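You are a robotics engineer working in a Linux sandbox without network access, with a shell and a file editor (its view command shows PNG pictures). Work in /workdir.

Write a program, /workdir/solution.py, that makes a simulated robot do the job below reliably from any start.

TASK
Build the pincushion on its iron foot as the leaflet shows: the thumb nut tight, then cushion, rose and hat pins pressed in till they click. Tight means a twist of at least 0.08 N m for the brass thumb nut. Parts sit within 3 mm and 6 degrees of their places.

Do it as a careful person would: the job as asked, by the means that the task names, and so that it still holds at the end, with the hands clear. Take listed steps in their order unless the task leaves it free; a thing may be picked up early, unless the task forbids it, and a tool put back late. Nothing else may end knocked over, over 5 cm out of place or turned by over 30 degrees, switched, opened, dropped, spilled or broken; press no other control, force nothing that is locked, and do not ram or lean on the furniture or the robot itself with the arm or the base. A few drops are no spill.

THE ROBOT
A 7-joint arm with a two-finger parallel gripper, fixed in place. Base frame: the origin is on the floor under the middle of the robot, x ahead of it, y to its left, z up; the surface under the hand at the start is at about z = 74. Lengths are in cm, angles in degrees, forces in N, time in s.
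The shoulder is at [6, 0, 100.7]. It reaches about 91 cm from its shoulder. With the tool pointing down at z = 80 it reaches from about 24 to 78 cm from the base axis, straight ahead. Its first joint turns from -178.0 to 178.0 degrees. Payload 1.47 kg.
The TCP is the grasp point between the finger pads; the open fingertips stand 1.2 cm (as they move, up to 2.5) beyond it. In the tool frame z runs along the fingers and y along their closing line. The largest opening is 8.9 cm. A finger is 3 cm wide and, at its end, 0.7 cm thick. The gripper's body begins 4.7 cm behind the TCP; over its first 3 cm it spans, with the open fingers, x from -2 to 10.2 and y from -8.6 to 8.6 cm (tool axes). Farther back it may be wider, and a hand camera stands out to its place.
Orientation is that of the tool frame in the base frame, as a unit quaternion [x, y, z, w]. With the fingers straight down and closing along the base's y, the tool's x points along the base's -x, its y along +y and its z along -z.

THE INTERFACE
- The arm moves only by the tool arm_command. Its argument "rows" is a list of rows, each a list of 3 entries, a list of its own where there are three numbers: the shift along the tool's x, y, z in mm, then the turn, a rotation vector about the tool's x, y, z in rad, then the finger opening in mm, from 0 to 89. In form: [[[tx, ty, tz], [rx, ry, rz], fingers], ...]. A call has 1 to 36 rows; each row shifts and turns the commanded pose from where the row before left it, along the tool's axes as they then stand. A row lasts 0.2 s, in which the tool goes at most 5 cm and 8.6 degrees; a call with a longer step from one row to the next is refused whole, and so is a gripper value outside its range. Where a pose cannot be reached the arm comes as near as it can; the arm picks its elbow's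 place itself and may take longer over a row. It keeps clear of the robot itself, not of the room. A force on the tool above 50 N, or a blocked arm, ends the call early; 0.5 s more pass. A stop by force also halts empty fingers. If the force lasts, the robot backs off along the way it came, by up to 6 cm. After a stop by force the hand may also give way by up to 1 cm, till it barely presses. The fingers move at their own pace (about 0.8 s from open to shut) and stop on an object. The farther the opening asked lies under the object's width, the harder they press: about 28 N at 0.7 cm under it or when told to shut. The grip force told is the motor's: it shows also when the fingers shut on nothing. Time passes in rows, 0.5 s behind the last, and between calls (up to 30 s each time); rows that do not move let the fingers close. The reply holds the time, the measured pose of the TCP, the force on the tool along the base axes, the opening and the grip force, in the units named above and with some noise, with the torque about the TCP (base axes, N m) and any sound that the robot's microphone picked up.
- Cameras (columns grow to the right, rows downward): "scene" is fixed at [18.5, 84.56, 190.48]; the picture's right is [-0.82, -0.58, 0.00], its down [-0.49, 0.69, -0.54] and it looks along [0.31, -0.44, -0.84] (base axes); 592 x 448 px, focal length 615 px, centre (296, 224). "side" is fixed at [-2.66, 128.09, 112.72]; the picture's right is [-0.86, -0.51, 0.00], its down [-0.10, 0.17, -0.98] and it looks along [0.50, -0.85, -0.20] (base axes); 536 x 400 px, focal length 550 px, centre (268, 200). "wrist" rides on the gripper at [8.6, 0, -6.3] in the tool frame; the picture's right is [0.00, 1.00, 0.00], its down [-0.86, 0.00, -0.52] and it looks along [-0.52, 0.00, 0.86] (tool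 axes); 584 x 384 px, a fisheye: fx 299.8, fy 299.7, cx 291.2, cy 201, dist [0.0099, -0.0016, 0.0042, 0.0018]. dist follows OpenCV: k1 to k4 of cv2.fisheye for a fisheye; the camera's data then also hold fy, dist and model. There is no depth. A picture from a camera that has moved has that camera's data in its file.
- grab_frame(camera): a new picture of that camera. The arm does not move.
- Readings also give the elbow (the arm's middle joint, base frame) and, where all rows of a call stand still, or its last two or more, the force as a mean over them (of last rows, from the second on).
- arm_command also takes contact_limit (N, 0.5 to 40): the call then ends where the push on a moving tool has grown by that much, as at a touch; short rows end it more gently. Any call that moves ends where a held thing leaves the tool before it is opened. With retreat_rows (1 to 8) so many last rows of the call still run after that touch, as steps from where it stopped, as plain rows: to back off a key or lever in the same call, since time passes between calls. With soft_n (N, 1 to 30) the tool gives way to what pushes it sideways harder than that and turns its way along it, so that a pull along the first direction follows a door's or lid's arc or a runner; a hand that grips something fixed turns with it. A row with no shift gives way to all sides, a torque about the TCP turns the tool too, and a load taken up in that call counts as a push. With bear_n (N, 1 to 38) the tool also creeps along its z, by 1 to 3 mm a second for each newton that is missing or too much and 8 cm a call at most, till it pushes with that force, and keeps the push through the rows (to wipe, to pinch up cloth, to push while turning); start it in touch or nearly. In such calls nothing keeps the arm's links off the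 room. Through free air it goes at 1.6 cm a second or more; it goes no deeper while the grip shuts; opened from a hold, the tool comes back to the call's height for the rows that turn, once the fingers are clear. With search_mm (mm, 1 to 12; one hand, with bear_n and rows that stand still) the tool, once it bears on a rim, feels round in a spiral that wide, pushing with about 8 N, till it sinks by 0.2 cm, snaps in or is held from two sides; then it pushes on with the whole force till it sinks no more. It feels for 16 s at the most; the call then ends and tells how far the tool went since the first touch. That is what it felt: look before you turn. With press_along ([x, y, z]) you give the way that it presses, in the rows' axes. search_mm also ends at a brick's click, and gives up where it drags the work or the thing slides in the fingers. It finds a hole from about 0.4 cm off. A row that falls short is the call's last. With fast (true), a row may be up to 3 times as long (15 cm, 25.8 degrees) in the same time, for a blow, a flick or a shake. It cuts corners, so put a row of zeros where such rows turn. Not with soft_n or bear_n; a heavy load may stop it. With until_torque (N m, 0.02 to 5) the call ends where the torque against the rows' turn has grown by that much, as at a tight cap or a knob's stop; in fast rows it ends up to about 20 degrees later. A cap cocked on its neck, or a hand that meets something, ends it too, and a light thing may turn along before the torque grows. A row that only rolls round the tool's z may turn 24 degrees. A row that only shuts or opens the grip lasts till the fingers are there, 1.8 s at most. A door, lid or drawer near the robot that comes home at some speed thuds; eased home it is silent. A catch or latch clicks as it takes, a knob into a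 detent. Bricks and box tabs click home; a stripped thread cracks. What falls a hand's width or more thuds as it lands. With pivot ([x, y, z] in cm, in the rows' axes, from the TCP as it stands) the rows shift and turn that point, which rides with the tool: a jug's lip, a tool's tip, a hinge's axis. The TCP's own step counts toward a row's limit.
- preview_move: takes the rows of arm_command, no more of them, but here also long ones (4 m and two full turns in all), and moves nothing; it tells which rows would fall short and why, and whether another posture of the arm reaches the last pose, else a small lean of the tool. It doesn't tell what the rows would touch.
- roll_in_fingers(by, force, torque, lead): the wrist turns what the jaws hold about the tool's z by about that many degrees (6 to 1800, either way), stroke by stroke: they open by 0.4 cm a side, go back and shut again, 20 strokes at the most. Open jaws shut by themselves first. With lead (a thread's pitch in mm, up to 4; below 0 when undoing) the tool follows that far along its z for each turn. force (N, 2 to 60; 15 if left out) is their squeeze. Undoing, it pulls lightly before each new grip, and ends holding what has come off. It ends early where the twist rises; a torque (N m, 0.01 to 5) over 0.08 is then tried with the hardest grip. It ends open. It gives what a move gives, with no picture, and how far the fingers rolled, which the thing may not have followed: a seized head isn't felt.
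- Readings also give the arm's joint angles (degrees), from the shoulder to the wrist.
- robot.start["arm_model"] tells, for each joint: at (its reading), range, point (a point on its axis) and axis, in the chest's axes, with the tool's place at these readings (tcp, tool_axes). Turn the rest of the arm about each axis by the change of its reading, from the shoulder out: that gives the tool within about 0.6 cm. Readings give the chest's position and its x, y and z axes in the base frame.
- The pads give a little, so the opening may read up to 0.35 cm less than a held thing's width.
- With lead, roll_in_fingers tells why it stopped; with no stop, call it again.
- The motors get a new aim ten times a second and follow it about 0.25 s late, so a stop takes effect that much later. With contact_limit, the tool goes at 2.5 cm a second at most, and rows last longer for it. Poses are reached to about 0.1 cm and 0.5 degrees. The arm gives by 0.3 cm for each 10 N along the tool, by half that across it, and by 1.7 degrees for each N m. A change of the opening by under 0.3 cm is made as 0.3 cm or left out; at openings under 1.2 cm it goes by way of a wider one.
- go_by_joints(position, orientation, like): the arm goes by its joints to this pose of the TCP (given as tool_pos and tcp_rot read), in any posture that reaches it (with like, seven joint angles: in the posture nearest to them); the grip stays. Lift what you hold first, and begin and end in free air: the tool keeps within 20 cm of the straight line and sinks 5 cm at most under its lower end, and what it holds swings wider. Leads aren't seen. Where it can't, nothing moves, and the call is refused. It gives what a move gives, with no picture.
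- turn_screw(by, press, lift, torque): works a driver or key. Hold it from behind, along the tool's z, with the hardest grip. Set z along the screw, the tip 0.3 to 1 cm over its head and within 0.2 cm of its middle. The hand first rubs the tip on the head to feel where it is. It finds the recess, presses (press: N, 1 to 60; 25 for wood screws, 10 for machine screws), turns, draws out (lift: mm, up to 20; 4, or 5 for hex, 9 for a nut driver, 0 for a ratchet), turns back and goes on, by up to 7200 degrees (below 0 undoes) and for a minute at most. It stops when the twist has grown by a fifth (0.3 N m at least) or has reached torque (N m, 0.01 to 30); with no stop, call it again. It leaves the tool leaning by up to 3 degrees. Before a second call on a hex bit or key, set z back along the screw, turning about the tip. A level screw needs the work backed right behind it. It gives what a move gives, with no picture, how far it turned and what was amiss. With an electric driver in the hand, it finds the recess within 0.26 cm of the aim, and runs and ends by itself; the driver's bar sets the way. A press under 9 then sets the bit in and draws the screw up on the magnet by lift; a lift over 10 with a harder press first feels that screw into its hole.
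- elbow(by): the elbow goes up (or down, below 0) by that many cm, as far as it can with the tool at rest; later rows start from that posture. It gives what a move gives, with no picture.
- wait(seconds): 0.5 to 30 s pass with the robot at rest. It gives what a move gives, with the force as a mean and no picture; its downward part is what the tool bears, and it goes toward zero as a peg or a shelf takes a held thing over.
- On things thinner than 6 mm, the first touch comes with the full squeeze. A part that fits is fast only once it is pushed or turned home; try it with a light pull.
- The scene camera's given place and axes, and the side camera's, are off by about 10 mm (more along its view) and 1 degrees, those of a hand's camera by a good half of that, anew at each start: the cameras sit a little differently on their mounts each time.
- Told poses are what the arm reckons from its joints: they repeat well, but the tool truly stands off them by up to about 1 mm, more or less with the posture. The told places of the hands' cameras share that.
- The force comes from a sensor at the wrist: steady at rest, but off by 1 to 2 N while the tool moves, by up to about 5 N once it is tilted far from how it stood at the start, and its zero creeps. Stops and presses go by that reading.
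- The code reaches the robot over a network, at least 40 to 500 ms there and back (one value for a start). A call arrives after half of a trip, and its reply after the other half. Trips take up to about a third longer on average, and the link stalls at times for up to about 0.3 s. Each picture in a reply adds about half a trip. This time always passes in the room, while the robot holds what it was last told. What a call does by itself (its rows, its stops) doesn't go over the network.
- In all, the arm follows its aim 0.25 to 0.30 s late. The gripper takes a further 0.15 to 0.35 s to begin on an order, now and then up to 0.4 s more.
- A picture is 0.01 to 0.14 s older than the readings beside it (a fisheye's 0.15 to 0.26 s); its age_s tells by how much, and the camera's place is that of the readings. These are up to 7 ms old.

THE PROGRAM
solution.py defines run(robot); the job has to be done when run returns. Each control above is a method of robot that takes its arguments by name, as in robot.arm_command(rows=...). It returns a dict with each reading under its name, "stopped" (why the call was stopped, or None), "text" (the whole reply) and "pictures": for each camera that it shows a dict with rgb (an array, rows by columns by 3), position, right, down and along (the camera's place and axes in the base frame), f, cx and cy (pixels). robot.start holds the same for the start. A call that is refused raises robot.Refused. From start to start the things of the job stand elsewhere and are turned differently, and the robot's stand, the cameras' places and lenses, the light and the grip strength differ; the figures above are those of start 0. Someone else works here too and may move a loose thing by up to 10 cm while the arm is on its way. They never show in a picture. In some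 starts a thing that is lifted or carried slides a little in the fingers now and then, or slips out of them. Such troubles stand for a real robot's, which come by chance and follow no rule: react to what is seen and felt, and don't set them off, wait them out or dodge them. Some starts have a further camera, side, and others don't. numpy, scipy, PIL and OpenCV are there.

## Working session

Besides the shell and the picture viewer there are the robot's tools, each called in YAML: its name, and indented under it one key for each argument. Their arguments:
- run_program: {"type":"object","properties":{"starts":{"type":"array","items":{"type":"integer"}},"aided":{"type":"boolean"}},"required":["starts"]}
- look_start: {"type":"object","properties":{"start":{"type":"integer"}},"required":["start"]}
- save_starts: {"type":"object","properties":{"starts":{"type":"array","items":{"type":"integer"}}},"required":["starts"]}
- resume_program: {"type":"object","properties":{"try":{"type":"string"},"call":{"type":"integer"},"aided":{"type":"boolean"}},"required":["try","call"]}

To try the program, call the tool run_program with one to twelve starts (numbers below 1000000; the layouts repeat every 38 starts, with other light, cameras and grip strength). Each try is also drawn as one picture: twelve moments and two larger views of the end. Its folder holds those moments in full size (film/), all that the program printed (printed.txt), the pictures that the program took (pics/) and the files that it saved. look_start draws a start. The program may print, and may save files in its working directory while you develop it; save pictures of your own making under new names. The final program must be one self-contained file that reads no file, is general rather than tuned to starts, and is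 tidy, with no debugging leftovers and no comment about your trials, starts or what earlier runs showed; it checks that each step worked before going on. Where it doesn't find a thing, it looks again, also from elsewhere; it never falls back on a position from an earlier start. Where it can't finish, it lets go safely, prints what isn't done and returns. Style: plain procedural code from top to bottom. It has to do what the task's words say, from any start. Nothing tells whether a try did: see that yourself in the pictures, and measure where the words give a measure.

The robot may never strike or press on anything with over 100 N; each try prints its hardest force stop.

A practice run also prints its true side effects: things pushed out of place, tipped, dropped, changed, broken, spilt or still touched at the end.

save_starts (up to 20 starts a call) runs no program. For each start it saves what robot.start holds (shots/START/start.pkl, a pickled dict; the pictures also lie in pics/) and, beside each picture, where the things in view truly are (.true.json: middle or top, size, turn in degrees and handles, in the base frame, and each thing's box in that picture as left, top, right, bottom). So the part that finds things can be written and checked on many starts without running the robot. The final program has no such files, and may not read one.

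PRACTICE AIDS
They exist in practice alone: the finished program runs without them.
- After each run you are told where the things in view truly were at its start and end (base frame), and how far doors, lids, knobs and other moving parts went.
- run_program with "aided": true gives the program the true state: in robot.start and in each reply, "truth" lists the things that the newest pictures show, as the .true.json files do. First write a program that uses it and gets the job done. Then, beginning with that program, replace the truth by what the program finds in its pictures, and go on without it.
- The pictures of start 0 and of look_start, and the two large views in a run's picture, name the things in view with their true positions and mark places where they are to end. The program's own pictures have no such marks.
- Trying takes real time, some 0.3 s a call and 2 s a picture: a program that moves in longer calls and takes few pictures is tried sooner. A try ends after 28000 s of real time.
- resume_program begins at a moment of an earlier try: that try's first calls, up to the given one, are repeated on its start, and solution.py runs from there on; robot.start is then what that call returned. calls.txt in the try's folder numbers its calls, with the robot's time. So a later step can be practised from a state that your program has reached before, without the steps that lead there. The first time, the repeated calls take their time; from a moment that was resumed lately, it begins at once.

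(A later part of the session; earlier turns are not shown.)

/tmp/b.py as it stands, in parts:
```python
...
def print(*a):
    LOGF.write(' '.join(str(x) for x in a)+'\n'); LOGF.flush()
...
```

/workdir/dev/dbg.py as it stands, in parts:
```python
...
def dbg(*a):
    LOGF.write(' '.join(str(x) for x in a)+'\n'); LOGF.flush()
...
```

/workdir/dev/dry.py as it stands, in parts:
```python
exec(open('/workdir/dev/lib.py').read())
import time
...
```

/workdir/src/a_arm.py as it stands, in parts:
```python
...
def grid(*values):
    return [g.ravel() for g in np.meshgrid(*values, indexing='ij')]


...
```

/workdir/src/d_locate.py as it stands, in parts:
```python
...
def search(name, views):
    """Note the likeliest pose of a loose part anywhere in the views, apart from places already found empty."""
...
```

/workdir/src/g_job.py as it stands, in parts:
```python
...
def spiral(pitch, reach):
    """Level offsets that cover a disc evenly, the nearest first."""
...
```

```bash
cd /workdir && n=$(grep -n "do_step.*hat pin 1" runs/019_start6/dbg.txt | cut -d: -f1); tail -n +$n runs/019_start6/dbg.txt | grep -v "elbow\|travel True" | cut -c1-215 | awk '/poke/{c++; if(c>14&&c<40) next} {print}'
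```

```text
> do_step t871 call 360 hat pin 1
  > find t871 call 360 hat pin 1
  < find t889 cpu1.3 True ([53.9  -1.24 78.31], [0. 0. 1.]) err [-0.1   0.06 -0.09] true [54.0, -1.3, 78.4] tilt 0 yaw -90.0
  < plan_grasp t889 cpu0.4 (([0.   0.   3.35], [ 0.  0. -1.]), [53.9  -1.24 81.66], R(z[ 0.  0. -1.],x[ 1. -0.  0.]), 2.95, None) 
  > pick_up t889 call 369 hat pin 1
    fit [96] shift [ 0.01 -0.    0.  ] turn 0.0 support 0.37 / 0.19 before: err [-0.1   0.06 -0.09] 
    < close_on t903 cpu0.0 True p [53.92 -1.17 81.77] F [-0.5, -0.8, 0.2] T [0.11, -0.09, 0.03] w 1.35 clicks 0
  < pick_up t906 cpu0.4 True 
  > mount t906 call 378 hat pin 1
    > line_up t906 call 378 hat pin 1
        fit [97] shift [-0.   -0.08 -0.17] turn 1.1 support 0.30 / 0.19 before: err [-0.17  0.06 -0.08] 
        fit [97] shift [-0.04 -0.02 -0.07] turn 0.0 support 0.29 / 0.19 before: err [-0.17 -0.02 -0.25] 
      < see_grip t911 cpu0.3 0.27 grip ([-0.09  0.    3.59], [ 0. -0. -1.]) w 1.35 tilt 0.7 err [-0.25  0.01 -0.33] true [59.5, 25.0, 95.7] tilt 1 yaw -60.0
    < line_up t911 cpu0.4 ([59.61 25.09 96.18], R(z[-0.  0. -1.],x[0.87 0.5  0.  ])) 
    > feed_in t911 call 380 hat pin 1
      < poke t915 cpu0.0 0.29 p [60.21 25.01 97.12] F [-0.5, -0.3, 1.2] T [0.04, -0.08, 0.02] w 1.35 clicks 0
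      < poke t919 cpu0.0 -0.01 p [59.74 25.07 97.13] F [-0.5, -0.1, 0.8] T [0.02, -0.08, 0.03] w 1.35 clicks 0
      < poke t922 cpu0.0 -0.02 p [59.61 24.92 97.14] F [-0.5, -0.4, 0.5] T [0.06, -0.05, 0.03] w 1.35 clicks 0
      < poke t926 cpu0.0 -0.03 p [59.77 24.88 97.15] F [-0.6, -0.2, 1.0] T [0.04, -0.05, 0.03] w 1.35 clicks 0
      < poke t929 cpu0.0 0.00 p [59.79 25.1  97.12] F [-0.3, -0.3, 1.0] T [0.04, -0.06, 0.04] w 1.35 clicks 0
      < poke t932 cpu0.0 -0.02 p [59.75 25.13 97.14] F [-0.7, -0.4, 0.4] T [0.08, -0.09, 0.03] w 1.35 clicks 0
      < poke t935 cpu0.0 0.00 p [59.64 25.16 97.12] F [-0.2, -0.8, 0.5] T [0.1, -0.02, 0.01] w 1.35 clicks 0
      < poke t939 cpu0.0 0.44 p [59.56 25.07 96.68] F [-0.1, 0.3, 1.0] T [-0.01, -0.06, 0.03] w 1.35 clicks 0
    < feed_in t939 cpu0.1 True offset [-0.05 -0.02 -0.73] aim [-0.02 -0.03  0.  ] j7 -10.5
      fit [98] shift [-0.02 -0.07 -0.03] turn 0.7 support 0.24 / 0.19 before: err [-0.22  0.01 -0.28] 
      fit [98] shift [-0.06 -0.03 -0.08] turn 0.0 support 0.25 / 0.19 before: err [-0.24 -0.06 -0.31] 
    < see_grip t939 cpu0.3 0.17 grip ([-0.22  0.    3.7 ], [ 0.  0. -1.]) w 1.35 tilt 0.2 err [-0.33 -0.05 -0.39] true [59.6, 25.1, 93.3] tilt 1 yaw -60.0
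    > press t939 call 397 hat pin 1
      ! arm_command {'bear_n': 9, 'press_along': [-0.0005144084403015995, 0.001933535226970214, 0.9999979984107379], 'soft_n': 1.2} [59.65, 25.2, 95.87] F [-2.1, 0.0, 9.3] T [0.04, -0.01, 0.0] None snap 
    < press t946 cpu0.0 None p [59.56 25.07 95.93] F [-0.5, -0.2, 0.7] T [0.06, -0.06, 0.03] w 1.35 clicks 1
    < let_go t950 cpu0.0 None p [ 59.51  25.06 102.18] F [-0.2, -0.1, 0.2] T [0.02, -0.03, 0.02] w 2.19 clicks 1
  < mount t950 cpu0.8 True 
  > secure t950 call 403 hat pin 1
    > see_on_stack t950 call 403 hat pin 1
      fit [99, 100, 101] shift [ 0.02 -0.04 -0.04] turn 0.0 support 0.46 / 0.19 before: err [-0.07  0.05 -0.02] 
    < see_on_stack t963 cpu0.8 ([59.55 25.01 92.55], (view, view, view)) seat[ 0.02 -0.04 -0.04] err [-0.05  0.01 -0.05] true [59.6, 25.0, 92.6] tilt 0 yaw -60.0
  < secure t963 cpu0.8 True 
< do_step t963 cpu3.7 True 
> do_step t963 call 410 hat pin 2
  > find t963 call 410 hat pin 2
  < find t980 cpu1.1 True ([53.93  3.56 78.33], [0. 0. 1.]) err [-0.07  0.06 -0.07] true [54.0, 3.5, 78.4] tilt 0 yaw -90.0
  < plan_grasp t980 cpu0.5 (([0.   0.   2.55], [ 0.  0. -1.]), [53.93  3.56 80.87], R(z[ 0.  0. -1.],x[ 1. -0.  0.]), 2.95, None) 
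  > pick_up t980 call 419 hat pin 2
    fit [106] shift [-0.    0.01  0.  ] turn 0.0 support 0.30 / 0.19 before: err [-0.07  0.06 -0.07] 
    < close_on t996 cpu0.0 True p [53.98  3.57 80.94] F [-0.1, -0.2, 0.8] T [0.03, -0.03, 0.01] w 1.32 clicks 0
  < pick_up t998 cpu0.3 True 
  > mount t998 call 428 hat pin 2
    > line_up t998 call 428 hat pin 2
        fit [107] shift [-0.33 -0.17  0.72] turn 10.5 support -0.15 / 0.19 before: err [-0.1   0.02  1.41] 
      < see_grip t1002 cpu0.2 0.00 grip ([0.   0.   2.55], [ 0.  0. -1.]) w 1.32 tilt 0.2 err [-0.1   0.02  1.41] true [59.5, 20.9, 94.2] tilt 0 yaw -90.0
    < line_up t1002 cpu0.3 ([59.49 20.95 95.13], R(z[-0.  0. -1.],x[0.97 0.26 0.  ])) 
    > feed_in t1002 call 430 hat pin 2
        ! arm_command {'contact_limit': 2} [60.03, 20.86, 96.54] F [-0.3, -0.4, 0.9] T [0.05, -0.02, 0.03] stopped in row 8: the force on the tool changed by as much as was aske snap 
      < poke t1006 cpu0.0 -0.18 p [60.03 20.86 96.54] F [-0.3, -0.4, 0.9] T [0.05, -0.02, 0.03] w 1.32 clicks 1
      < poke t1008 cpu0.0 -0.20 p [59.47 21.03 96.74] F [0.4, -0.4, -0.3] T [-0.02, -0.03, 0.0] w 1.32 clicks 1
      < poke t1012 cpu0.0 -0.11 p [59.4  20.71 96.65] F [-0.1, 0.0, 0.7] T [0.03, -0.07, 0.03] w 1.32 clicks 1
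      < poke t1015 cpu0.0 -0.14 p [59.61 20.75 96.68] F [-0.2, -0.2, 0.4] T [0.08, -0.01, 0.02] w 1.32 clicks 1
      < poke t1018 cpu0.0 -0.16 p [59.59 20.9  96.7 ] F [-0.2, -0.9, 0.4] T [0.04, -0.05, 0.03] w 1.32 clicks 1
      < poke t1020 cpu0.0 -0.24 p [59.57 21.03 96.78] F [0.1, -1.0, 0.1] T [-0.04, -0.05, 0.03] w 1.32 clicks 1
      < poke t1087 cpu0.0 -0.32 p [59.07 21.09 96.86] F [0.2, -0.4, 0.5] T [0.03, -0.09, 0.01] w 1.32 clicks 1
      < poke t1089 cpu0.0 -0.26 p [59.28 20.53 96.8 ] F [0.1, 0.6, 0.5] T [0.12, -0.01, 0.02] w 1.32 clicks 1
      < poke t1092 cpu0.0 -0.28 p [59.68 20.55 96.82] F [-0.5, 1.0, 0.5] T [0.14, 0.01, 0.04] w 1.32 clicks 1
      < poke t1095 cpu0.0 -0.33 p [59.91 20.85 96.87] F [-0.7, -0.8, 0.0] T [0.02, -0.04, 0.04] w 1.32 clicks 1
      < poke t1097 cpu0.0 -0.45 p [59.71 21.23 96.99] F [0.3, -1.2, 0.3] T [0.0, -0.05, 0.02] w 1.32 clicks 1
      < poke t1100 cpu0.0 -0.47 p [59.28 21.28 97.01] F [2.0, -1.7, -0.1] T [-0.01, -0.12, 0.01] w 1.32 clicks 1
      < poke t1102 cpu0.0 -0.36 p [59.02 21.   96.9 ] F [0.8, -0.5, 0.3] T [0.03, -0.04, 0.01] w 1.32 clicks 1
    < feed_in t1102 cpu0.5 False offset [-0.47  0.05  0.54] aim [-0.02 -0.03  0.  ] j7 2.8
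    ! arm_command {} [58.95, 21.03, 98.24] F [-0.4, -0.1, 0.2] T [0.03, -0.05, 0.03] None pop 
    > line_up t1104 call 507 hat pin 2
        fit [108] shift [-0.33 -0.24  0.24] turn 2.9 support -0.17 / 0.19 before: err [-0.41  0.1   1.46] 
        fit [108] shift [ 0.05 -0.   -0.07] turn 0.0 support -0.19 / 0.19 before: err [-0.74 -0.14  1.7 ] 
      < see_grip t1105 cpu0.3 0.00 grip ([0.   0.   2.55], [ 0.  0. -1.]) w 1.32 tilt 0.4 err [-0.41  0.1   1.46] true [59.8, 20.9, 94.0] tilt 9 yaw -91.0
    < line_up t1105 cpu0.4 ([59.49 20.95 95.13], R(z[-0.  0. -1.],x[0.97 0.26 0.  ])) 
    > feed_in t1105 call 509 hat pin 2
      < poke t1109 cpu0.0 -1.35 p [60.18 20.99 97.71] F [-0.2, -0.7, 2.5] T [0.05, -0.09, 0.03] w 1.32 clicks 1
      < poke t1112 cpu0.0 -0.09 p [59.41 20.85 97.8 ] F [-0.2, -0.3, 1.4] T [0.03, -0.02, 0.02] w 1.32 clicks 1
      < poke t1115 cpu0.0 -0.06 p [59.42 20.82 97.77] F [-0.2, -0.4, 0.9] T [0.05, -0.03, 0.02] w 1.32 clicks 1
      < poke t1118 cpu0.0 -0.05 p [59.54 20.77 97.76] F [-0.3, -0.2, 1.0] T [0.02, -0.05, 0.03] w 1.32 clicks 1
      < poke t1121 cpu0.0 -0.10 p [59.65 20.92 97.81] F [-0.2, -0.2, 1.0] T [0.01, -0.01, 0.02] w 1.32 clicks 1
      < poke t1124 cpu0.0 -0.03 p [59.56 21.03 97.74] F [-0.6, -0.1, 0.4] T [0.04, -0.08, 0.02] w 1.32 clicks 1
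      < poke t1128 cpu0.0 0.46 p [59.36 21.03 97.25] F [-0.1, -0.3, 0.0] T [0.06, -0.02, 0.03] w 1.32 clicks 1
    < feed_in t1128 cpu0.1 True offset [-0.13  0.08  0.89] aim [-0.1   0.05  0.  ] j7 2.8
      fit [109] shift [-0.37 -0.26  0.19] turn 0.3 support -0.17 / 0.19 before: err [-0.23  0.08  1.48] 
      fit [109] shift [-0.04 -0.01 -0.07] turn 0.0 support -0.16 / 0.19 before: err [-0.6  -0.18  1.67] 
    < see_grip t1128 cpu0.3 0.00 grip ([0.   0.   2.55], [ 0.  0. -1.]) w 1.32 tilt 0.2 err [-0.23  0.08  1.48] true [59.5, 21.0, 93.2] tilt 5 yaw -90.0
    > press t1128 call 524 hat pin 2
    < press t1131 cpu0.0 None p [59.37 21.06 97.25] F [0.1, 0.0, 0.7] T [0.0, -0.03, 0.03] w 1.32 clicks 1
    < let_go t1135 cpu0.0 None p [ 59.37  21.02 103.46] F [-0.1, -0.4, 0.1] T [0.06, -0.02, 0.03] w 2.19 clicks 1
  < mount t1135 cpu1.6 True 
  > secure t1135 call 528 hat pin 2
    > see_on_stack t1135 call 528 hat pin 2
      fit [110, 111, 112] shift [0.05 0.1  0.56] turn 0.0 support 0.37 / 0.19 before: err [-0.21 -0.05 -0.62] 
    < see_on_stack t1149 cpu0.8 ([59.54 21.05 93.14], (view, view, view)) seat[0.05 0.1  0.56] err [-0.16  0.05 -0.06] true [59.7, 21.0, 93.2] tilt 4 yaw -90.0
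    > see_on_stack t1149 call 535 hat pin 2
      fit [113, 114, 115] shift [0.06 0.15 0.56] turn 0.0 support 0.34 / 0.19 before: err [-0.21 -0.05 -0.62] 
    < see_on_stack t1160 cpu0.8 ([59.55 21.09 93.14], (view, view, view)) seat[0.06 0.15 0.56] err [-0.15  0.09 -0.06] true [59.7, 21.0, 93.2] tilt 4 yaw -90.0
    > press_from_above t1160 call 542 hat pin 2
        ! arm_command {'contact_limit': 2} [59.62, 21.09, 98.55] F [-0.3, -0.2, 0.6] T [0.04, -0.01, 0.04] stopped in row 8: the force on the tool changed by as much as was aske  
      < reach_down t1171 cpu0.1 ([59.55 21.09 98.18], R(z[-0.  0. -1.],x[0.97 0.26 0.  ])) p [59.62 21.09 98.55] F [-0.3, -0.2, 0.6] T [0.04, -0.01, 0.04] w 0.0 clicks 0
      > press t1171 call 546 hat pin 2
        ! arm_command {'bear_n': 20, 'press_along': [0.0044941886698822335, -0.0034376741473097403, 0.9999839922042036], 'soft_n': 1.2} [59.94, 21.15, 97.78] F [-0.1, -0.7, 19.6] T [0.02, -0.01, 0.03] None snap 
      < press t1185 cpu0.1 None p [59.63 21.09 97.96] F [0.0, -0.3, 1.5] T [0.04, -0.02, 0.02] w 0.0 clicks 1
    < press_from_above t1186 cpu0.2 None p [ 59.55  21.08 100.88] F [-0.4, -0.9, 0.3] T [0.13, -0.05, 0.02] w 0.0 clicks 1
    > see_on_stack t1186 call 553 hat pin 2
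      fit [116, 117, 118] shift [ 0.19  0.43 -0.12] turn 0.0 support 0.19 / 0.19 before: err [-0.31 -0.25 -0.02] 
    < see_on_stack t1202 cpu0.8 ([59.68 21.37 92.46], (view, view, view)) seat[ 0.19  0.43 -0.12] err [-0.12  0.17 -0.14] true [59.8, 21.2, 92.6] tilt 5 yaw -90.0
  < secure t1202 cpu2.6 True 
< do_step t1202 cpu6.0 True 
> withdraw t1202 call 560 
< withdraw t1210 cpu0.1 None 
```

```bash
cd /workdir && for s in 27 28 3; do n=$(grep -n "feed_in.*False" runs/019_start$s/dbg.txt | head -1 | cut -d: -f1); sed -n "$((n-46)),$((n+12))p" runs/019_start$s/dbg.txt | grep -v "elbow\|travel True" | cut -c1-200 | awk '/< poke/{c++; if(c>7&&c<=38) {printf "%s ", $5; next}} {print}'; echo ----; done
```

```text
  < pick_up t208 cpu0.3 True 
  > mount t208 call 81 pearl collar
    > line_up t208 call 81 pearl collar
        fit [24] shift [ 0.04 -0.06 -0.03] turn 0.5 support 0.53 / 0.4 before: err [-0.15  0.1  -0.02] 
        fit [24] shift [-0.02 -0.01 -0.01] turn 0.0 support 0.52 / 0.4 before: err [-0.11  0.04 -0.06] 
      < see_grip t211 cpu0.2 0.08 grip ([0.01 0.   2.09], [-0. -0. -1.]) w 2.96 tilt 0.1 err [-0.14  0.1  -0.07] true [59.5, 18.0, 90.7] tilt 1 yaw 27.0
    < line_up t211 cpu0.3 ([59.47 18.04 85.2 ], R(z[-0.  0. -1.],x[0.97 0.26 0.  ])) 
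    > feed_in t211 call 83 pearl collar
      < poke t216 cpu0.0 0.12 p [59.67 17.45 90.88] F [-0.4, -0.8, 0.5] T [0.11, -0.03, -0.01] w 2.96 clicks 0
      < poke t220 cpu0.0 0.55 p [59.49 18.   90.33] F [-0.1, 0.7, -0.6] T [0.11, -0.04, -0.01] w 2.96 clicks 0
      < poke t224 cpu0.0 0.00 p [59.39 17.82 90.88] F [-0.4, -0.9, 0.4] T [0.12, -0.04, -0.01] w 2.96 clicks 0
      < poke t228 cpu0.0 0.01 p [59.56 17.78 90.87] F [-0.5, -0.8, 0.4] T [0.09, -0.05, -0.01] w 2.96 clicks 0
      < poke t232 cpu0.0 0.10 p [59.59 17.96 90.78] F [-0.7, -0.2, 0.0] T [0.08, -0.06, -0.02] w 2.96 clicks 0
      < poke t235 cpu0.0 0.05 p [59.61 18.06 90.83] F [-0.1, -0.8, -0.5] T [0.11, -0.02, -0.01] w 2.96 clicks 0
      < poke t240 cpu0.0 0.48 p [59.4  18.01 90.4 ] F [0.6, -0.6, -0.4] T [0.1, -0.08, -0.01] w 2.96 clicks 0
0.11 0.00 -0.02 -0.02 0.04 0.17 0.07 0.00 -0.01 0.01 0.08 0.10 0.00 0.00 0.03 0.01 0.00 0.01 0.02 -0.01 -0.02 -0.01 0.01 0.01 0.00 -0.01 0.00 0.00 0.01 0.00 0.00     < feed_in t354 cpu0.3 False offset [-0.51 -0.14 -0.12] aim [ 0.02 -0.1   0.  ] j7 3.0
    > line_up t355 call 160 pearl collar
        fit [25] shift [ 0.02 -0.06  0.01] turn 0.3 support 0.54 / 0.4 before: err [-0.11  0.03 -0.12] 
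        fit [25] shift [-0.01 -0.   -0.  ] turn 0.0 support 0.55 / 0.4 before: err [-0.09 -0.03 -0.1 ] 
      < see_grip t357 cpu0.2 0.07 grip ([0.01 0.   2.08], [-0. -0. -1.]) w 2.96 tilt 0.3 err [-0.11  0.03 -0.11] true [59.4, 18.0, 90.8] tilt 0 yaw 26.0
    < line_up t357 cpu0.3 ([59.47 18.04 85.19], R(z[-0.  0. -1.],x[0.97 0.26 0.  ])) 
    > feed_in t357 call 162 pearl collar
      < poke t362 cpu0.0 0.11 p [59.65 17.4  90.88] F [0.0, -0.5, 0.0] T [0.07, -0.04, -0.01] w 2.96 clicks 0
      < poke t367 cpu0.0 0.85 p [59.44 18.09 90.03] F [0.0, -0.7, -0.7] T [0.09, 0.0, -0.01] w 2.96 clicks 0
    < feed_in t367 cpu0.0 True offset [-0.03  0.05 -0.96] aim [-0.01  0.    0.  ] j7 3.0
      fit [26] shift [ 0.02 -0.06 -0.  ] turn 0.2 support 0.44 / 0.4 before: err [-0.08  0.05 -0.05] 
      fit [26] shift [-0. -0.  0.] turn 0.0 support 0.45 / 0.4 before: err [-0.06 -0.   -0.05] 
    < see_grip t367 cpu0.2 0.06 grip ([0.01 0.   2.08], [-0. -0. -1.]) w 2.96 tilt 0.2 err [-0.08  0.06 -0.05] true [59.4, 18.0, 88.0] tilt 0 yaw 26.0
----
  < pick_up t254 cpu0.2 True 
  > mount t254 call 111 pearl collar
    > line_up t254 call 111 pearl collar
        fit [24] shift [-0.03 -0.03 -0.01] turn 1.4 support 0.34 / 0.4 before: err [ 0.09  0.07 -0.06] 
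        fit [24] shift [-0.08 -0.04 -0.12] turn 0.0 support 0.35 / 0.4 before: err [ 0.06  0.05 -0.07] 
      < see_grip t257 cpu0.2 0.17 grip ([-1.27  0.    2.24], [ 0.17 -0.   -0.98]) w 2.91 tilt 0.1 err [-0.01  0.01 -0.19] true [59.6, 22.9, 90.8] tilt 0 yaw 179.0
    < line_up t257 cpu0.3 ([60.33 23.49 85.53], R(z[ 0.15  0.09 -0.98],x[0.85 0.49 0.17])) 
    > feed_in t257 call 113 pearl collar
      < poke t262 cpu0.0 0.20 p [60.45 23.03 91.13] F [0.1, 0.4, 0.6] T [-0.06, 0.01, 0.0] w 2.91 clicks 0
      < poke t266 cpu0.0 0.15 p [60.19 23.51 90.98] F [-0.1, 0.2, 0.3] T [-0.05, 0.0, 0.0] w 2.91 clicks 0
      < poke t270 cpu0.0 0.19 p [60.04 23.39 90.94] F [0.6, 0.8, -0.2] T [-0.05, -0.02, -0.01] w 2.91 clicks 0
      < poke t273 cpu0.0 0.17 p [60.18 23.42 90.96] F [-0.2, 0.5, 0.2] T [-0.05, 0.0, -0.01] w 2.91 clicks 0
      < poke t277 cpu0.0 0.04 p [60.31 23.49 91.09] F [-0.4, 0.2, 0.4] T [-0.06, 0.01, -0.01] w 2.91 clicks 0
      < poke t280 cpu0.0 0.01 p [60.2  23.65 91.12] F [-0.4, -0.2, 0.6] T [-0.07, 0.05, 0.0] w 2.91 clicks 0
      < poke t284 cpu0.0 0.07 p [60.1  23.62 91.06] F [-0.1, -0.1, 0.5] T [-0.07, 0.01, -0.01] w 2.91 clicks 0
0.18 0.28 0.11 0.02 -0.01 -0.01 0.00 0.08 -0.02 0.01 0.00 0.00 -0.01 -0.03 -0.01 -0.01 -0.01 0.00 0.00 0.01 0.01 0.00 -0.03 -0.04 -0.02 -0.01 0.00 0.00 0.00 -0.01 -0.03     < feed_in t389 cpu0.3 False offset [-0.65  0.06 -0.17] aim [-0.17  0.02  0.  ] j7 -5.2
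    > line_up t391 call 190 pearl collar
        fit [25] shift [ 0.   -0.    0.01] turn 0.0 support 0.33 / 0.4 before: err [-0.01  0.   -0.15] 
        fit [25] shift [ 0. -0.  0.] turn 0.0 support 0.33 / 0.4 before: err [-0.01 -0.   -0.14] 
      < see_grip t393 cpu0.2 0.02 grip ([-1.27  0.    2.22], [ 0.17 -0.   -0.98]) w 2.88 tilt 0.1 err [-0.02  0.   -0.14] true [59.7, 23.0, 90.8] tilt 1 yaw 177.0
    < line_up t393 cpu0.3 ([60.33 23.49 85.52], R(z[ 0.15  0.09 -0.98],x[0.85 0.49 0.17])) 
    > feed_in t393 call 192 pearl collar
      < poke t397 cpu0.0 0.18 p [60.42 23.07 91.14] F [-0.1, 0.5, 0.7] T [-0.07, -0.01, -0.03] w 2.88 clicks 0
      < poke t402 cpu0.0 0.71 p [60.08 23.49 90.43] F [-0.1, 0.5, 0.3] T [-0.08, -0.01, -0.01] w 2.88 clicks 0
    < feed_in t402 cpu0.0 True offset [-0.25 -0.   -0.89] aim [-0.23  0.01  0.  ] j7 -5.0
      fit [26] shift [0.01 0.   0.  ] turn 0.1 support 0.37 / 0.4 before: err [-0.01 -0.06 -0.15] 
      fit [26] shift [-0. -0. -0.] turn 0.0 support 0.35 / 0.4 before: err [-0.   -0.06 -0.14] 
    < see_grip t402 cpu0.2 0.01 grip ([-1.26  0.    2.22], [ 0.17 -0.   -0.98]) w 2.88 tilt 0.2 err [-0.01 -0.05 -0.15] true [59.5, 23.1, 88.2] tilt 1 yaw 177.0
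----
  < pick_up t421 cpu0.2 True 
  > mount t421 call 202 thumb nut
    > line_up t421 call 202 thumb nut
        fit [54] shift [-0.29 -0.14 -0.06] turn 0.0 support 0.71 / 0.4 before: err [ 0.3   0.13 -0.09] 
        fit [54] shift [-0.01 -0.   -0.01] turn 0.0 support 0.72 / 0.4 before: err [ 0.01 -0.01 -0.16] 
      < see_grip t425 cpu0.2 0.34 grip ([-0.33  0.    1.76], [ 0.  0. -1.]) w 2.43 tilt 0.3 err [-0.02  0.05 -0.17] true [59.3, 17.9, 91.2] tilt 0 yaw -154.0
    < line_up t425 cpu0.3 ([59.88 18.2  90.55], R(z[-0.  0. -1.],x[0.97 0.26 0.  ])) 
    > feed_in t425 call 204 thumb nut
      < poke t429 cpu0.0 0.05 p [59.83 17.68 91.  ] F [-0.1, 0.5, 0.6] T [-0.09, 0.0, 0.01] w 2.43 clicks 0
      < poke t432 cpu0.0 0.20 p [59.66 18.16 90.8 ] F [0.0, -0.1, -0.4] T [-0.05, 0.05, -0.01] w 2.43 clicks 0
      < poke t436 cpu0.0 0.21 p [59.6  18.06 90.79] F [0.3, 1.3, -0.7] T [-0.03, 0.02, -0.01] w 2.43 clicks 0
      < poke t440 cpu0.0 0.11 p [59.66 18.   90.89] F [-0.2, 1.1, -0.1] T [-0.08, 0.02, 0.01] w 2.43 clicks 0
      < poke t444 cpu0.0 0.11 p [59.75 18.15 90.89] F [-0.4, 0.1, 0.2] T [-0.01, 0.04, 0.0] w 2.43 clicks 0
      < poke t447 cpu0.0 0.10 p [59.7  18.26 90.9 ] F [0.2, 0.1, 0.0] T [-0.07, 0.07, 0.0] w 2.43 clicks 0
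      < poke t451 cpu0.0 0.19 p [59.59 18.16 90.81] F [1.4, -0.8, -1.1] T [-0.08, -0.01, -0.01] w 2.43 clicks 0
0.09 0.11 0.01 -0.01 -0.01 -0.02 0.00 0.00 0.01 -0.02 -0.01 0.01 0.00 0.01 0.00 0.01 0.01 0.00 0.01 0.02 0.00 -0.01 -0.01 -0.02 -0.01 0.00 0.00 -0.02 0.02 0.01 0.00     < feed_in t555 cpu0.3 False offset [-0.73 -0.05 -0.05] aim [-0.23 -0.04  0.  ] j7 5.4
    > line_up t557 call 281 thumb nut
        fit [55] shift [-0.   -0.06 -0.01] turn 0.0 support 0.74 / 0.4 before: err [-0.05  0.09 -0.15] 
        fit [55] shift [-0.01 -0.   -0.01] turn 0.0 support 0.74 / 0.4 before: err [-0.05  0.03 -0.16] 
      < see_grip t559 cpu0.2 0.07 grip ([-0.35  0.    1.77], [ 0. -0. -1.]) w 2.43 tilt 0.1 err [-0.07  0.08 -0.16] true [59.8, 18.1, 91.2] tilt 0 yaw -153.0
    < line_up t559 cpu0.4 ([59.9  18.2  90.56], R(z[-0.  0. -1.],x[0.97 0.26 0.  ])) 
    > feed_in t559 call 283 thumb nut
      < poke t563 cpu0.0 0.06 p [59.79 17.68 91.  ] F [0.3, 0.2, 0.5] T [-0.03, 0.09, 0.01] w 2.43 clicks 0
      < poke t567 cpu0.0 0.45 p [59.64 18.15 90.55] F [-1.4, -0.4, -0.5] T [-0.08, 0.0, 0.02] w 2.43 clicks 0
    < feed_in t567 cpu0.0 True offset [-0.26 -0.05 -0.51] aim [-0.25 -0.05  0.  ] j7 5.3
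      fit [56] shift [ 0.03 -0.06  0.  ] turn 0.9 support 0.64 / 0.4 before: err [-0.04  0.12 -0.18] 
      fit [56] shift [-0.01 -0.   -0.01] turn 0.0 support 0.65 / 0.4 before: err [-0.02  0.06 -0.18] 
    < see_grip t567 cpu0.2 0.06 grip ([-0.35  0.    1.78], [-0. -0. -1.]) w 2.43 tilt 0.3 err [-0.04  0.12 -0.19] true [59.5, 18.0, 88.9] tilt 0 yaw -153.0
----
```

```bash
cd /workdir && grep -h "elbow" runs/019_*/dbg.txt | grep -v roll_in | head -8 | cut -c1-220; grep -c "^ *elbow" runs/019_*/dbg.txt | tr '\n' ' '; grep -h "travel True" runs/019_*/dbg.txt | cut -c1-170 | head -20; grep -B12 -A3 "screw_down.*False" runs/019_start28/dbg.txt | cut -c1-330
```

```text
    elbow {'by': 1.5925240989386396} dt 1.2 [ 38.  40.  34.  96. -37.  56. -65.] -> [ 49.  36.  20.  97. -26.  52. -71.] [0.01 0.   0.01]
      elbow {'by': 1.5999963162245479} dt 0.9 [ -22.   59.   35.   62.   41.  103. -116.] -> [ -20.   58.   31.   62.   44.  105. -117.] [-0.01  0.    0.02]
    elbow {'by': 1.201688793083747} dt 1.3 [ 25.  48. -28.  76.  32.  56. 129.] -> [ 17.  46. -16.  77.  20.  53. 134.] [0.   0.03 0.03]
    elbow {'by': 1.4695548088844106} dt 1.3 [  16.   52.   30.   72.  -33.   55. -146.] -> [  27.   49.   13.   74.  -16.   51. -154.] [ 0.05 -0.05  0.01]
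    elbow {'by': 1.309311355688223} dt 1.4 [ 14.  49. -30.  77.  35.  64.  70.] -> [  7.  46. -19.  77.  26.  61.  74.] [0.07 0.   0.07]
    elbow {'by': 1.2648533551952141} dt 1.4 [  4.  62. -31.  51.  26.  78. 156.] -> [ -1.  60. -18.  51.  15.  77. 160.] [0.03 0.06 0.02]
      elbow {'by': 2.523487718484944} dt 1.5 [ 27.  49. -46.  70.  26.  97. -21.] -> [ 14.  43. -24.  71.  11.  94. -12.] [0.01 0.01 0.03]
    elbow {'by': 1.9911295174680106} dt 1.4 [ 14.  43. -38.  90.  41.  59.  72.] -> [  1.  38. -21.  91.  27.  54.  80.] [0.01 0.01 0.02]
runs/019_start1/dbg.txt:2 runs/019_start10/dbg.txt:0 runs/019_start11/dbg.txt:4 runs/019_start15/dbg.txt:2 runs/019_start20/dbg.txt:1 runs/019_start22/dbg.txt:2 runs/019_start27/dbg.txt:7 runs/019_start28/dbg.txt:0 runs/019_start3/dbg.txt:0 runs/019_start31/dbg.txt:3 runs/019_start34/dbg.txt:2 runs/019_start6/dbg.txt:1         travel True t18 dt5.2 [50.85 28.84 96.36] q [  35   11    0  104   -4   63 -109] dq [-27   1  30   0  -7   1   4] e [-0.03 -0.11 -0.  ] 
        travel True t20 dt2.8 [50.   45.41 96.36] q [  48   32    0   74   -4   73 -106] dq [-21   3  31  -1 -18   3  10] e [-0.01 -0.01 -0.11] 
        travel True t126 dt4.1 [56.91 -4.9  96.34] q [ -8   8   0 108   4  64  90] dq [ 33   1 -35   0   6   1  -4] e [-0.2   0.06 -0.01] 
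        travel True t467 dt4.6 [70.69 10.96 81.46] q [  8  40   1  88   5  44 150] dq [ 22   4 -29  -1  26   5 -15] e [-0.02  0.   -0.  ] 
        travel True t525 dt4.8 [68.53  1.55 81.89] q [  0  34   1  98   4  40 155] dq [ 23   3 -27  -1  23   4 -14] e [-0.04 -0.05  0.05] 
        travel True t925 dt4.8 [43.84 25.54 80.86] q [  36    9   -1  137  -13   28 -126] dq [-29   1  29   0 -10   1   7] e [-0.04 -0.01 -0.03] 
        travel True t1088 dt4.4 [48.58 22.02 96.34] q [  28   -1    0  119   -2   58 -157] dq [-27   0  27   0   0   0   0] e [ 0.02  0.02 -0.06] 
        travel True t1091 dt3.2 [49.61 45.51 96.34] q [  48   32    0   74   -4   73 -105] dq [-19   2  27   0 -15   2   8] e [-0.07 -0.02  0.01] 
        travel True t1246 dt5.4 [49.53 45.33 96.34] q [  48   31    0   75   -4   72 -106] dq [-20   2  28   0 -15   2   9] e [0.06 0.04 0.03] 
        travel True t22 dt6.3 [55.43 23.48 96.36] q [  27   13    0  101   -4   64 -116] dq [-31   2  35   0 -10   1   7] e [-0.02 -0.03 -0.04] 
        travel True t25 dt3.5 [56.01 42.23 96.36] q [ 42  39   0  63  -4  78 -97] dq [-18   4  32  -1 -21   3  10] e [ 0.05  0.02 -0.06] 
        travel True t103 dt5.1 [72.52 19.59 83.09] q [ 14  48   1  72   6  54 136] dq [ 16   3 -26  -1  23   4 -11] e [ 0.03 -0.    0.05] 
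        travel True t230 dt5.1 [53.5  18.13 96.36] q [  22    5    0  113   -2   59 -157] dq [-24   0  25   0  -3   0   2] e [-0.12 -0.   -0.13] 
        travel True t256 dt5.3 [55.89 42.52 96.36] q [ 42  39   0  62  -4  78 -97] dq [-16   3  28  -1 -19   2   9] e [ 0.02  0.04 -0.07] 
        travel True t367 dt4.7 [75.71 36.38 82.33] q [  31   61   -3   54  -12   43 -147] dq [-13   3  28  -2 -31   6  11] e [-0.02 -0.02 -0.02] 
        travel True t542 dt5.6 [77.35  7.83 81.93] q [   7   53   -1   64   -3   54 -160] dq [-15   3  27  -1 -26   3  12] e [0.02 0.03 0.1 ] 
        travel True t836 dt4.9 [ 74.52 -10.79  82.54] q [-10  47   1  74   4  51 156] dq [ 17   3 -26  -1  24   4 -12] e [-0.02 -0.02  0.03] 
        travel True t1178 dt5.3 [59.42 -1.36 84.17] q [ -2  16   0 121   3  34 165] dq [ 30   3 -31  -1  17   2 -12] e [ 0.06 -0.   -0.04] 
        travel True t22 dt5.7 [57.36 16.06 96.36] q [  19   12    0  103   -4   64 -109] dq [-27   2  30   0  -8   1   6] e [ 0.04 -0.01  0.01] 
        travel True t25 dt3.4 [54.76 30.7  96.36] q [  34   19    0   94   -4   65 -119] dq [-30   3  36   0 -14   2   9] e [-0.06 -0.02  0.04] 
    > see_on_stack t634 call 315 thumb nut
      fit [57, 58, 59] shift [-0.01 -0.03  0.69] turn 0.0 support 0.65 / 0.4 before: err [ 0.09  0.02 -0.79] 
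    < see_on_stack t646 cpu0.7 ([59.58 22.99 88.8 ], (view, view, view)) seat[-0.01 -0.03  0.69] err [ 0.08 -0.01 -0.1 ] true [59.5, 23.0, 88.9] tilt 0 yaw -60.0
    > take_from_above t646 call 322 thumb nut
      < reach_down t657 cpu0.1 ([59.58 23.01 91.32], R(z[-0.  0. -1.],x[0.97 0.26 0.  ])) p [59.59 23.   91.3 ] F [-0.1, 0.5, 0.2] T [-0.07, -0.01, 0.01] w 3.52 clicks 0
      < close_on t660 cpu0.0 True p [59.53 23.08 91.31] F [-0.6, 3.0, 0.5] T [-0.01, -0.01, 0.01] w 2.4 clicks 0
    < take_from_above t660 cpu0.1 True p [59.53 23.08 91.31] F [-0.6, 3.0, 0.5] T [-0.01, -0.01, 0.01] w 2.4 clicks 0
    > screw_down t660 call 328 
      < close_on t665 cpu0.0 True p [59.51 22.96 91.29] F [-4.9, 0.0, 5.7] T [-0.08, 0.05, 0.01] w 2.4 clicks 0
      ! roll_in_fingers {'by': 1800, 'force': 20, 'torque': 0.15, 'lead': 1.25} [59.47, 23.04, 90.85] F [-0.3, 0.4, 0.2] T [-0.06, -0.04, -0.01] None  04, -0.01] | width: 3.78 | finger_force: 0.0 | joint angles: [36.9, 25.4, -16.5, 94.0, 8.3, 62.0, 159.7] | elbow: [20.6, 9.09, 125.02] | chest position: [0.01, 0.01, 100.69] | che
      < close_on t729 cpu0.0 True p [59.47 23.04 90.85] F [-0.2, 0.3, 0.3] T [-0.04, -0.02, -0.01] w 2.4 clicks 0
      ! roll_in_fingers {'by': np.float64(1096.3560200125967), 'force': 20, 'torque': 0.15, 'lead': 1.25} [59.5, 23.06, 90.48] F [-0.2, 0.3, 0.3] T [-0.03, -0.02, -0.01] None  .02, -0.01] | width: 3.71 | finger_force: 0.1 | joint angles: [36.3, 25.2, -15.8, 95.0, 8.0, 60.6, 160.1] | elbow: [20.6, 9.0, 125.11] | chest position: [
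    < screw_down t791 cpu0.2 False p [59.5  23.06 90.48] F [-0.2, 0.3, 0.3] T [-0.03, -0.02, -0.01] w 3.71 clicks 0
    < let_go t795 cpu0.0 None p [59.5  23.03 96.71] F [-0.1, 0.5, 0.3] T [-0.06, -0.03, 0.0] w 4.64 clicks 0
    > see_on_stack t795 call 338 thumb nut
      fit [60, 61, 62] shift [ 0.02 -0.02  0.  ] turn 0.0 support 0.67 / 0.4 before: err [ 0.08  0.01 -0.09] 
```

```bash
cd /workdir && cat > /tmp/t6.py <<'E'
import re,glob,numpy as np,collections,cv2
D=collections.defaultdict(list); OFF=collections.defaultdict(list)
for f in sorted(glob.glob('/workdir/runs/01[789]_*/dbg.txt')):
    P=[];name=None;pend=[]
    for l in open(f):
        s=l.strip(); w=s.split()
        if s.startswith('> mount'): pend=[]
        if s.startswith('> feed_in'): name=' '.join(w[5:]).rstrip(' 12'); P=[]
        elif s.startswith('< poke'): P.append([float(w[4])]+[float(x) for x in re.search(r'p \[(.*?)\]',s)[1].split()])
        elif s.startswith('< feed_in'):
            P=np.array(P)
            if w[4]=='True':
                for Q in pend+[P[1:-1]]:
                    for r in Q: D[name].append((np.linalg.norm(r[1:3]-P[-1,1:3]),r[0]))
                OFF[name].append(P[-1,1:3]-P[1,1:3]); pend=[]
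            else: pend.append(P[1:])
for k,v in D.items():
    v=np.array(v); print(k,len(v),'first-poke miss rms',np.sqrt((np.array(OFF[k])**2).mean(0)).round(2),'max',np.linalg.norm(OFF[k],axis=1).max().round(2))
    for lo,hi in zip([0,.05,.08,.11,.14,.17,.21,.26,.33],[.05,.08,.11,.14,.17,.21,.26,.33,2]):
        d=v[(v[:,0]>=lo)&(v[:,0]<hi),1]
        if len(d): print(f'   {lo:.2f}-{hi:.2f} n{len(d):3d}',np.percentile(d,[0,25,50,75,100]).round(2))
E
python3 /tmp/t6.py
```

```text
Traceback (most recent call last):
  File "/tmp/t6.py", line 15, in <module>
    OFF[name].append(P[-1,1:3]-P[1,1:3]); pend=[]
                               ~^^^^^^^
IndexError: index 1 is out of bounds for axis 0 with size 1
```

```bash
cd /workdir && sed -i 's/runs\/01\[789\]_/runs\/01[89]_/' /tmp/t6.py && python3 /tmp/t6.py
```

```text
lace bobbin 66 first-poke miss rms [0.07 0.07] max 0.2
   0.00-0.05 n  2 [0.1  0.13 0.16 0.19 0.22]
   0.05-0.08 n  5 [0.11 0.12 0.14 0.19 0.2 ]
   0.08-0.11 n  4 [-0.03  0.09  0.16  0.19  0.22]
   0.11-0.14 n  7 [0.09 0.11 0.15 0.18 0.42]
   0.14-0.17 n  4 [0.05 0.11 0.14 0.25 0.58]
   0.17-0.21 n  7 [0.06 0.1  0.16 0.19 0.2 ]
   0.21-0.26 n 14 [-0.01  0.02  0.04  0.04  0.21]
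   0.26-0.33 n 10 [-0.02 -0.01  0.    0.03  0.21]
   0.33-2.00 n 13 [-0.03 -0.02 -0.02  0.01  0.04]
pearl collar 139 first-poke miss rms [0.14 0.07] max 0.31
   0.00-0.05 n  1 [0.18 0.18 0.18 0.18 0.18]
   0.05-0.08 n  1 [0.39 0.39 0.39 0.39 0.39]
   0.08-0.11 n 10 [0.1  0.11 0.13 0.18 0.55]
   0.11-0.14 n 12 [0.05 0.07 0.12 0.17 0.28]
   0.14-0.17 n  7 [0.06 0.11 0.12 0.14 0.19]
   0.17-0.21 n 12 [0.   0.01 0.06 0.12 0.18]
   0.21-0.26 n  8 [-0.01  0.01  0.03  0.08  0.1 ]
   0.26-0.33 n 30 [-0.01  0.    0.01  0.02  0.08]
   0.33-2.00 n 58 [-0.04 -0.01  0.    0.    0.04]
green bobbin 29 first-poke miss rms [0.06 0.05] max 0.23
   0.00-0.05 n  1 [0.13 0.13 0.13 0.13 0.13]
   0.05-0.08 n  1 [0.15 0.15 0.15 0.15 0.15]
   0.08-0.11 n  4 [0.12 0.12 0.13 0.16 0.2 ]
   0.11-0.14 n  3 [0.03 0.08 0.13 0.16 0.2 ]
   0.17-0.21 n  6 [0.02 0.04 0.08 0.11 0.19]
   0.21-0.26 n  4 [0.02 0.04 0.04 0.05 0.05]
   0.26-0.33 n  1 [-0.02 -0.02 -0.02 -0.02 -0.02]
   0.33-2.00 n  9 [-0.04 -0.03 -0.02 -0.01  0.  ]
tart tin 46 first-poke miss rms [0.08 0.03] max 0.21
   0.00-0.05 n  3 [0.15 0.15 0.15 0.18 0.22]
   0.05-0.08 n  2 [0.13 0.14 0.15 0.16 0.17]
   0.08-0.11 n  3 [0.08 0.14 0.19 0.24 0.3 ]
   0.11-0.14 n  5 [0.1  0.13 0.15 0.18 0.52]
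   0.14-0.17 n  8 [0.01 0.04 0.09 0.13 0.56]
   0.17-0.21 n  6 [0.01 0.04 0.07 0.08 0.08]
   0.21-0.26 n  5 [-0.04 -0.02 -0.01  0.04  0.09]
   0.26-0.33 n  7 [-0.01 -0.    0.    0.01  0.04]
   0.33-2.00 n  7 [-0.04 -0.04 -0.03  0.    0.01]
thumb nut 59 first-poke miss rms [0.04 0.03] max 0.12
   0.00-0.05 n  2 [0.2  0.22 0.24 0.27 0.29]
   0.05-0.08 n  5 [0.15 0.15 0.19 0.2  0.29]
   0.08-0.11 n  5 [0.11 0.12 0.16 0.21 0.26]
   0.11-0.14 n  7 [0.09 0.11 0.14 0.15 0.16]
   0.14-0.17 n  3 [0.11 0.11 0.11 0.12 0.13]
   0.21-0.26 n  8 [-0.02 -0.01  0.    0.01  0.03]
   0.26-0.33 n  8 [-0.02 -0.01  0.    0.01  0.01]
   0.33-2.00 n 21 [-0.02 -0.01  0.    0.01  0.02]
rose 54 first-poke miss rms [0.1  0.04] max 0.27
   0.00-0.05 n  1 [0.08 0.08 0.08 0.08 0.08]
   0.08-0.11 n  4 [-0.03  0.    0.01  0.02  0.03]
   0.11-0.14 n  3 [0.   0.   0.01 0.01 0.01]
   0.14-0.17 n  7 [-0.02  0.    0.01  0.02  0.09]
   0.17-0.21 n  4 [-0.01 -0.01  0.    0.01  0.01]
   0.21-0.26 n  9 [-0.02 -0.01 -0.01  0.01  0.02]
   0.26-0.33 n 10 [-0.03 -0.02 -0.01  0.    0.01]
   0.33-2.00 n 16 [-0.01 -0.01  0.    0.01  0.02]
hat pin 163 first-poke miss rms [0.12 0.11] max 0.39
   0.05-0.08 n  3 [-0.25 -0.14 -0.02 -0.02 -0.01]
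   0.08-0.11 n  4 [-0.29 -0.22  0.1   0.41  0.42]
   0.11-0.14 n  8 [-0.4  -0.02  0.    0.21  0.43]
   0.14-0.17 n 15 [-0.37 -0.01  0.    0.08  0.42]
   0.17-0.21 n 16 [-0.34 -0.02 -0.02 -0.01  0.41]
   0.21-0.26 n 16 [-0.24 -0.03 -0.01  0.    0.02]
   0.26-0.33 n 45 [-0.47 -0.05 -0.01 -0.01  0.03]
   0.33-2.00 n 56 [-0.45 -0.26 -0.01  0.01  0.03]
```

```bash
cd /workdir && cat > /tmp/t7.py <<'E'
exec(open('/workdir/dev/lib.py').read())
rng=np.random.default_rng(0)
def trial(hole,x,slope):
    a=x+rng.normal(0,.035,2); d=np.linalg.norm(a-hole)
    ok=rng.uniform()<np.clip((.13-d)/.09,0,.95)
    return ok,a,(np.interp(d,[0,.1,.17,.25,.33],[.19,.16,.11,.03,0])+rng.normal(0,.02+.04*(d<.2)))*slope+rng.normal(0,.015)
G=np.stack(grid(*[np.arange(-.7,.71,.025)]*2),-1)
def bayes(hole,slope,sp,K,w,ex,we,base):
    worth=-(G**2).sum(1)/(2*sp**2)
    for n in range(1,41):
        x=G[worth.argmax()]; ok,a,s=trial(hole,x,slope)
        if ok: return n
        d=np.linalg.norm(G-a,axis=1); e=np.linalg.norm(G-x,axis=1)
        worth=worth+slope*K*(np.clip(s,0,.25)-base)*np.exp(-(d/w)**2)-ex*np.exp(-(d/we)**2)-.3*np.exp(-(e/we)**2)
    return 41
def old(hole,slope):
    for n,x in enumerate(spiral(.15,.5)[:,:2],1):
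        if trial(hole,x,slope)[0]: return n
    return 41
H=rng.normal(0,1,(500,2))*np.where(rng.uniform(size=(500,1))<.8,.08,.18)
def rep(t,r): r=np.array(r); print(t,f'mean {r.mean():.1f} p90 {np.percentile(r,90):.0f} p98 {np.percentile(r,98):.0f} >25 {np.mean(r>25):.3f}')
rep('old',[old(h,1) for h in H])
for a in [(.15,20,.2,2,.09,.06),(.2,20,.2,2,.09,.06),(.2,12,.2,2,.09,.06),(.2,12,.2,1.5,.08,.07),(.2,20,.22,2,.08,.08),(.25,12,.22,1.5,.09,.07),(.2,12,.25,1.5,.09,.06)]: rep(a,[bayes(h,1,*a) for h in H])
print('flat')
for a in [(.15,0,.2,2,.09,0),(.2,0,.2,2,.09,0),(.2,0,.2,1.5,.08,0),(.15,0,.2,1.5,.08,0),(.2,0,.2,1.5,.1,0)]: rep(a,[bayes(h,0,*a) for h in H])
E
python3 /tmp/t7.py
```

```text
old mean 11.1 p90 41 p98 41 >25 0.198
(0.15, 20, 0.2, 2, 0.09, 0.06) mean 3.5 p90 7 p98 12 >25 0.008
(0.2, 20, 0.2, 2, 0.09, 0.06) mean 3.5 p90 6 p98 12 >25 0.006
(0.2, 12, 0.2, 2, 0.09, 0.06) mean 4.1 p90 9 p98 17 >25 0.008
(0.2, 12, 0.2, 1.5, 0.08, 0.07) mean 3.5 p90 7 p98 14 >25 0.008
(0.2, 20, 0.22, 2, 0.08, 0.08) mean 3.6 p90 7 p98 14 >25 0.006
(0.25, 12, 0.22, 1.5, 0.09, 0.07) mean 4.0 p90 9 p98 18 >25 0.008
(0.2, 12, 0.25, 1.5, 0.09, 0.06) mean 3.7 p90 8 p98 15 >25 0.004
flat
(0.15, 0, 0.2, 2, 0.09, 0) mean 7.3 p90 20 p98 41 >25 0.082
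(0.2, 0, 0.2, 2, 0.09, 0) mean 9.2 p90 31 p98 41 >25 0.132
(0.2, 0, 0.2, 1.5, 0.08, 0) mean 6.3 p90 20 p98 40 >25 0.066
(0.15, 0, 0.2, 1.5, 0.08, 0) mean 6.2 p90 16 p98 41 >25 0.050
(0.2, 0, 0.2, 1.5, 0.1, 0) mean 8.1 p90 26 p98 41 >25 0.102
```

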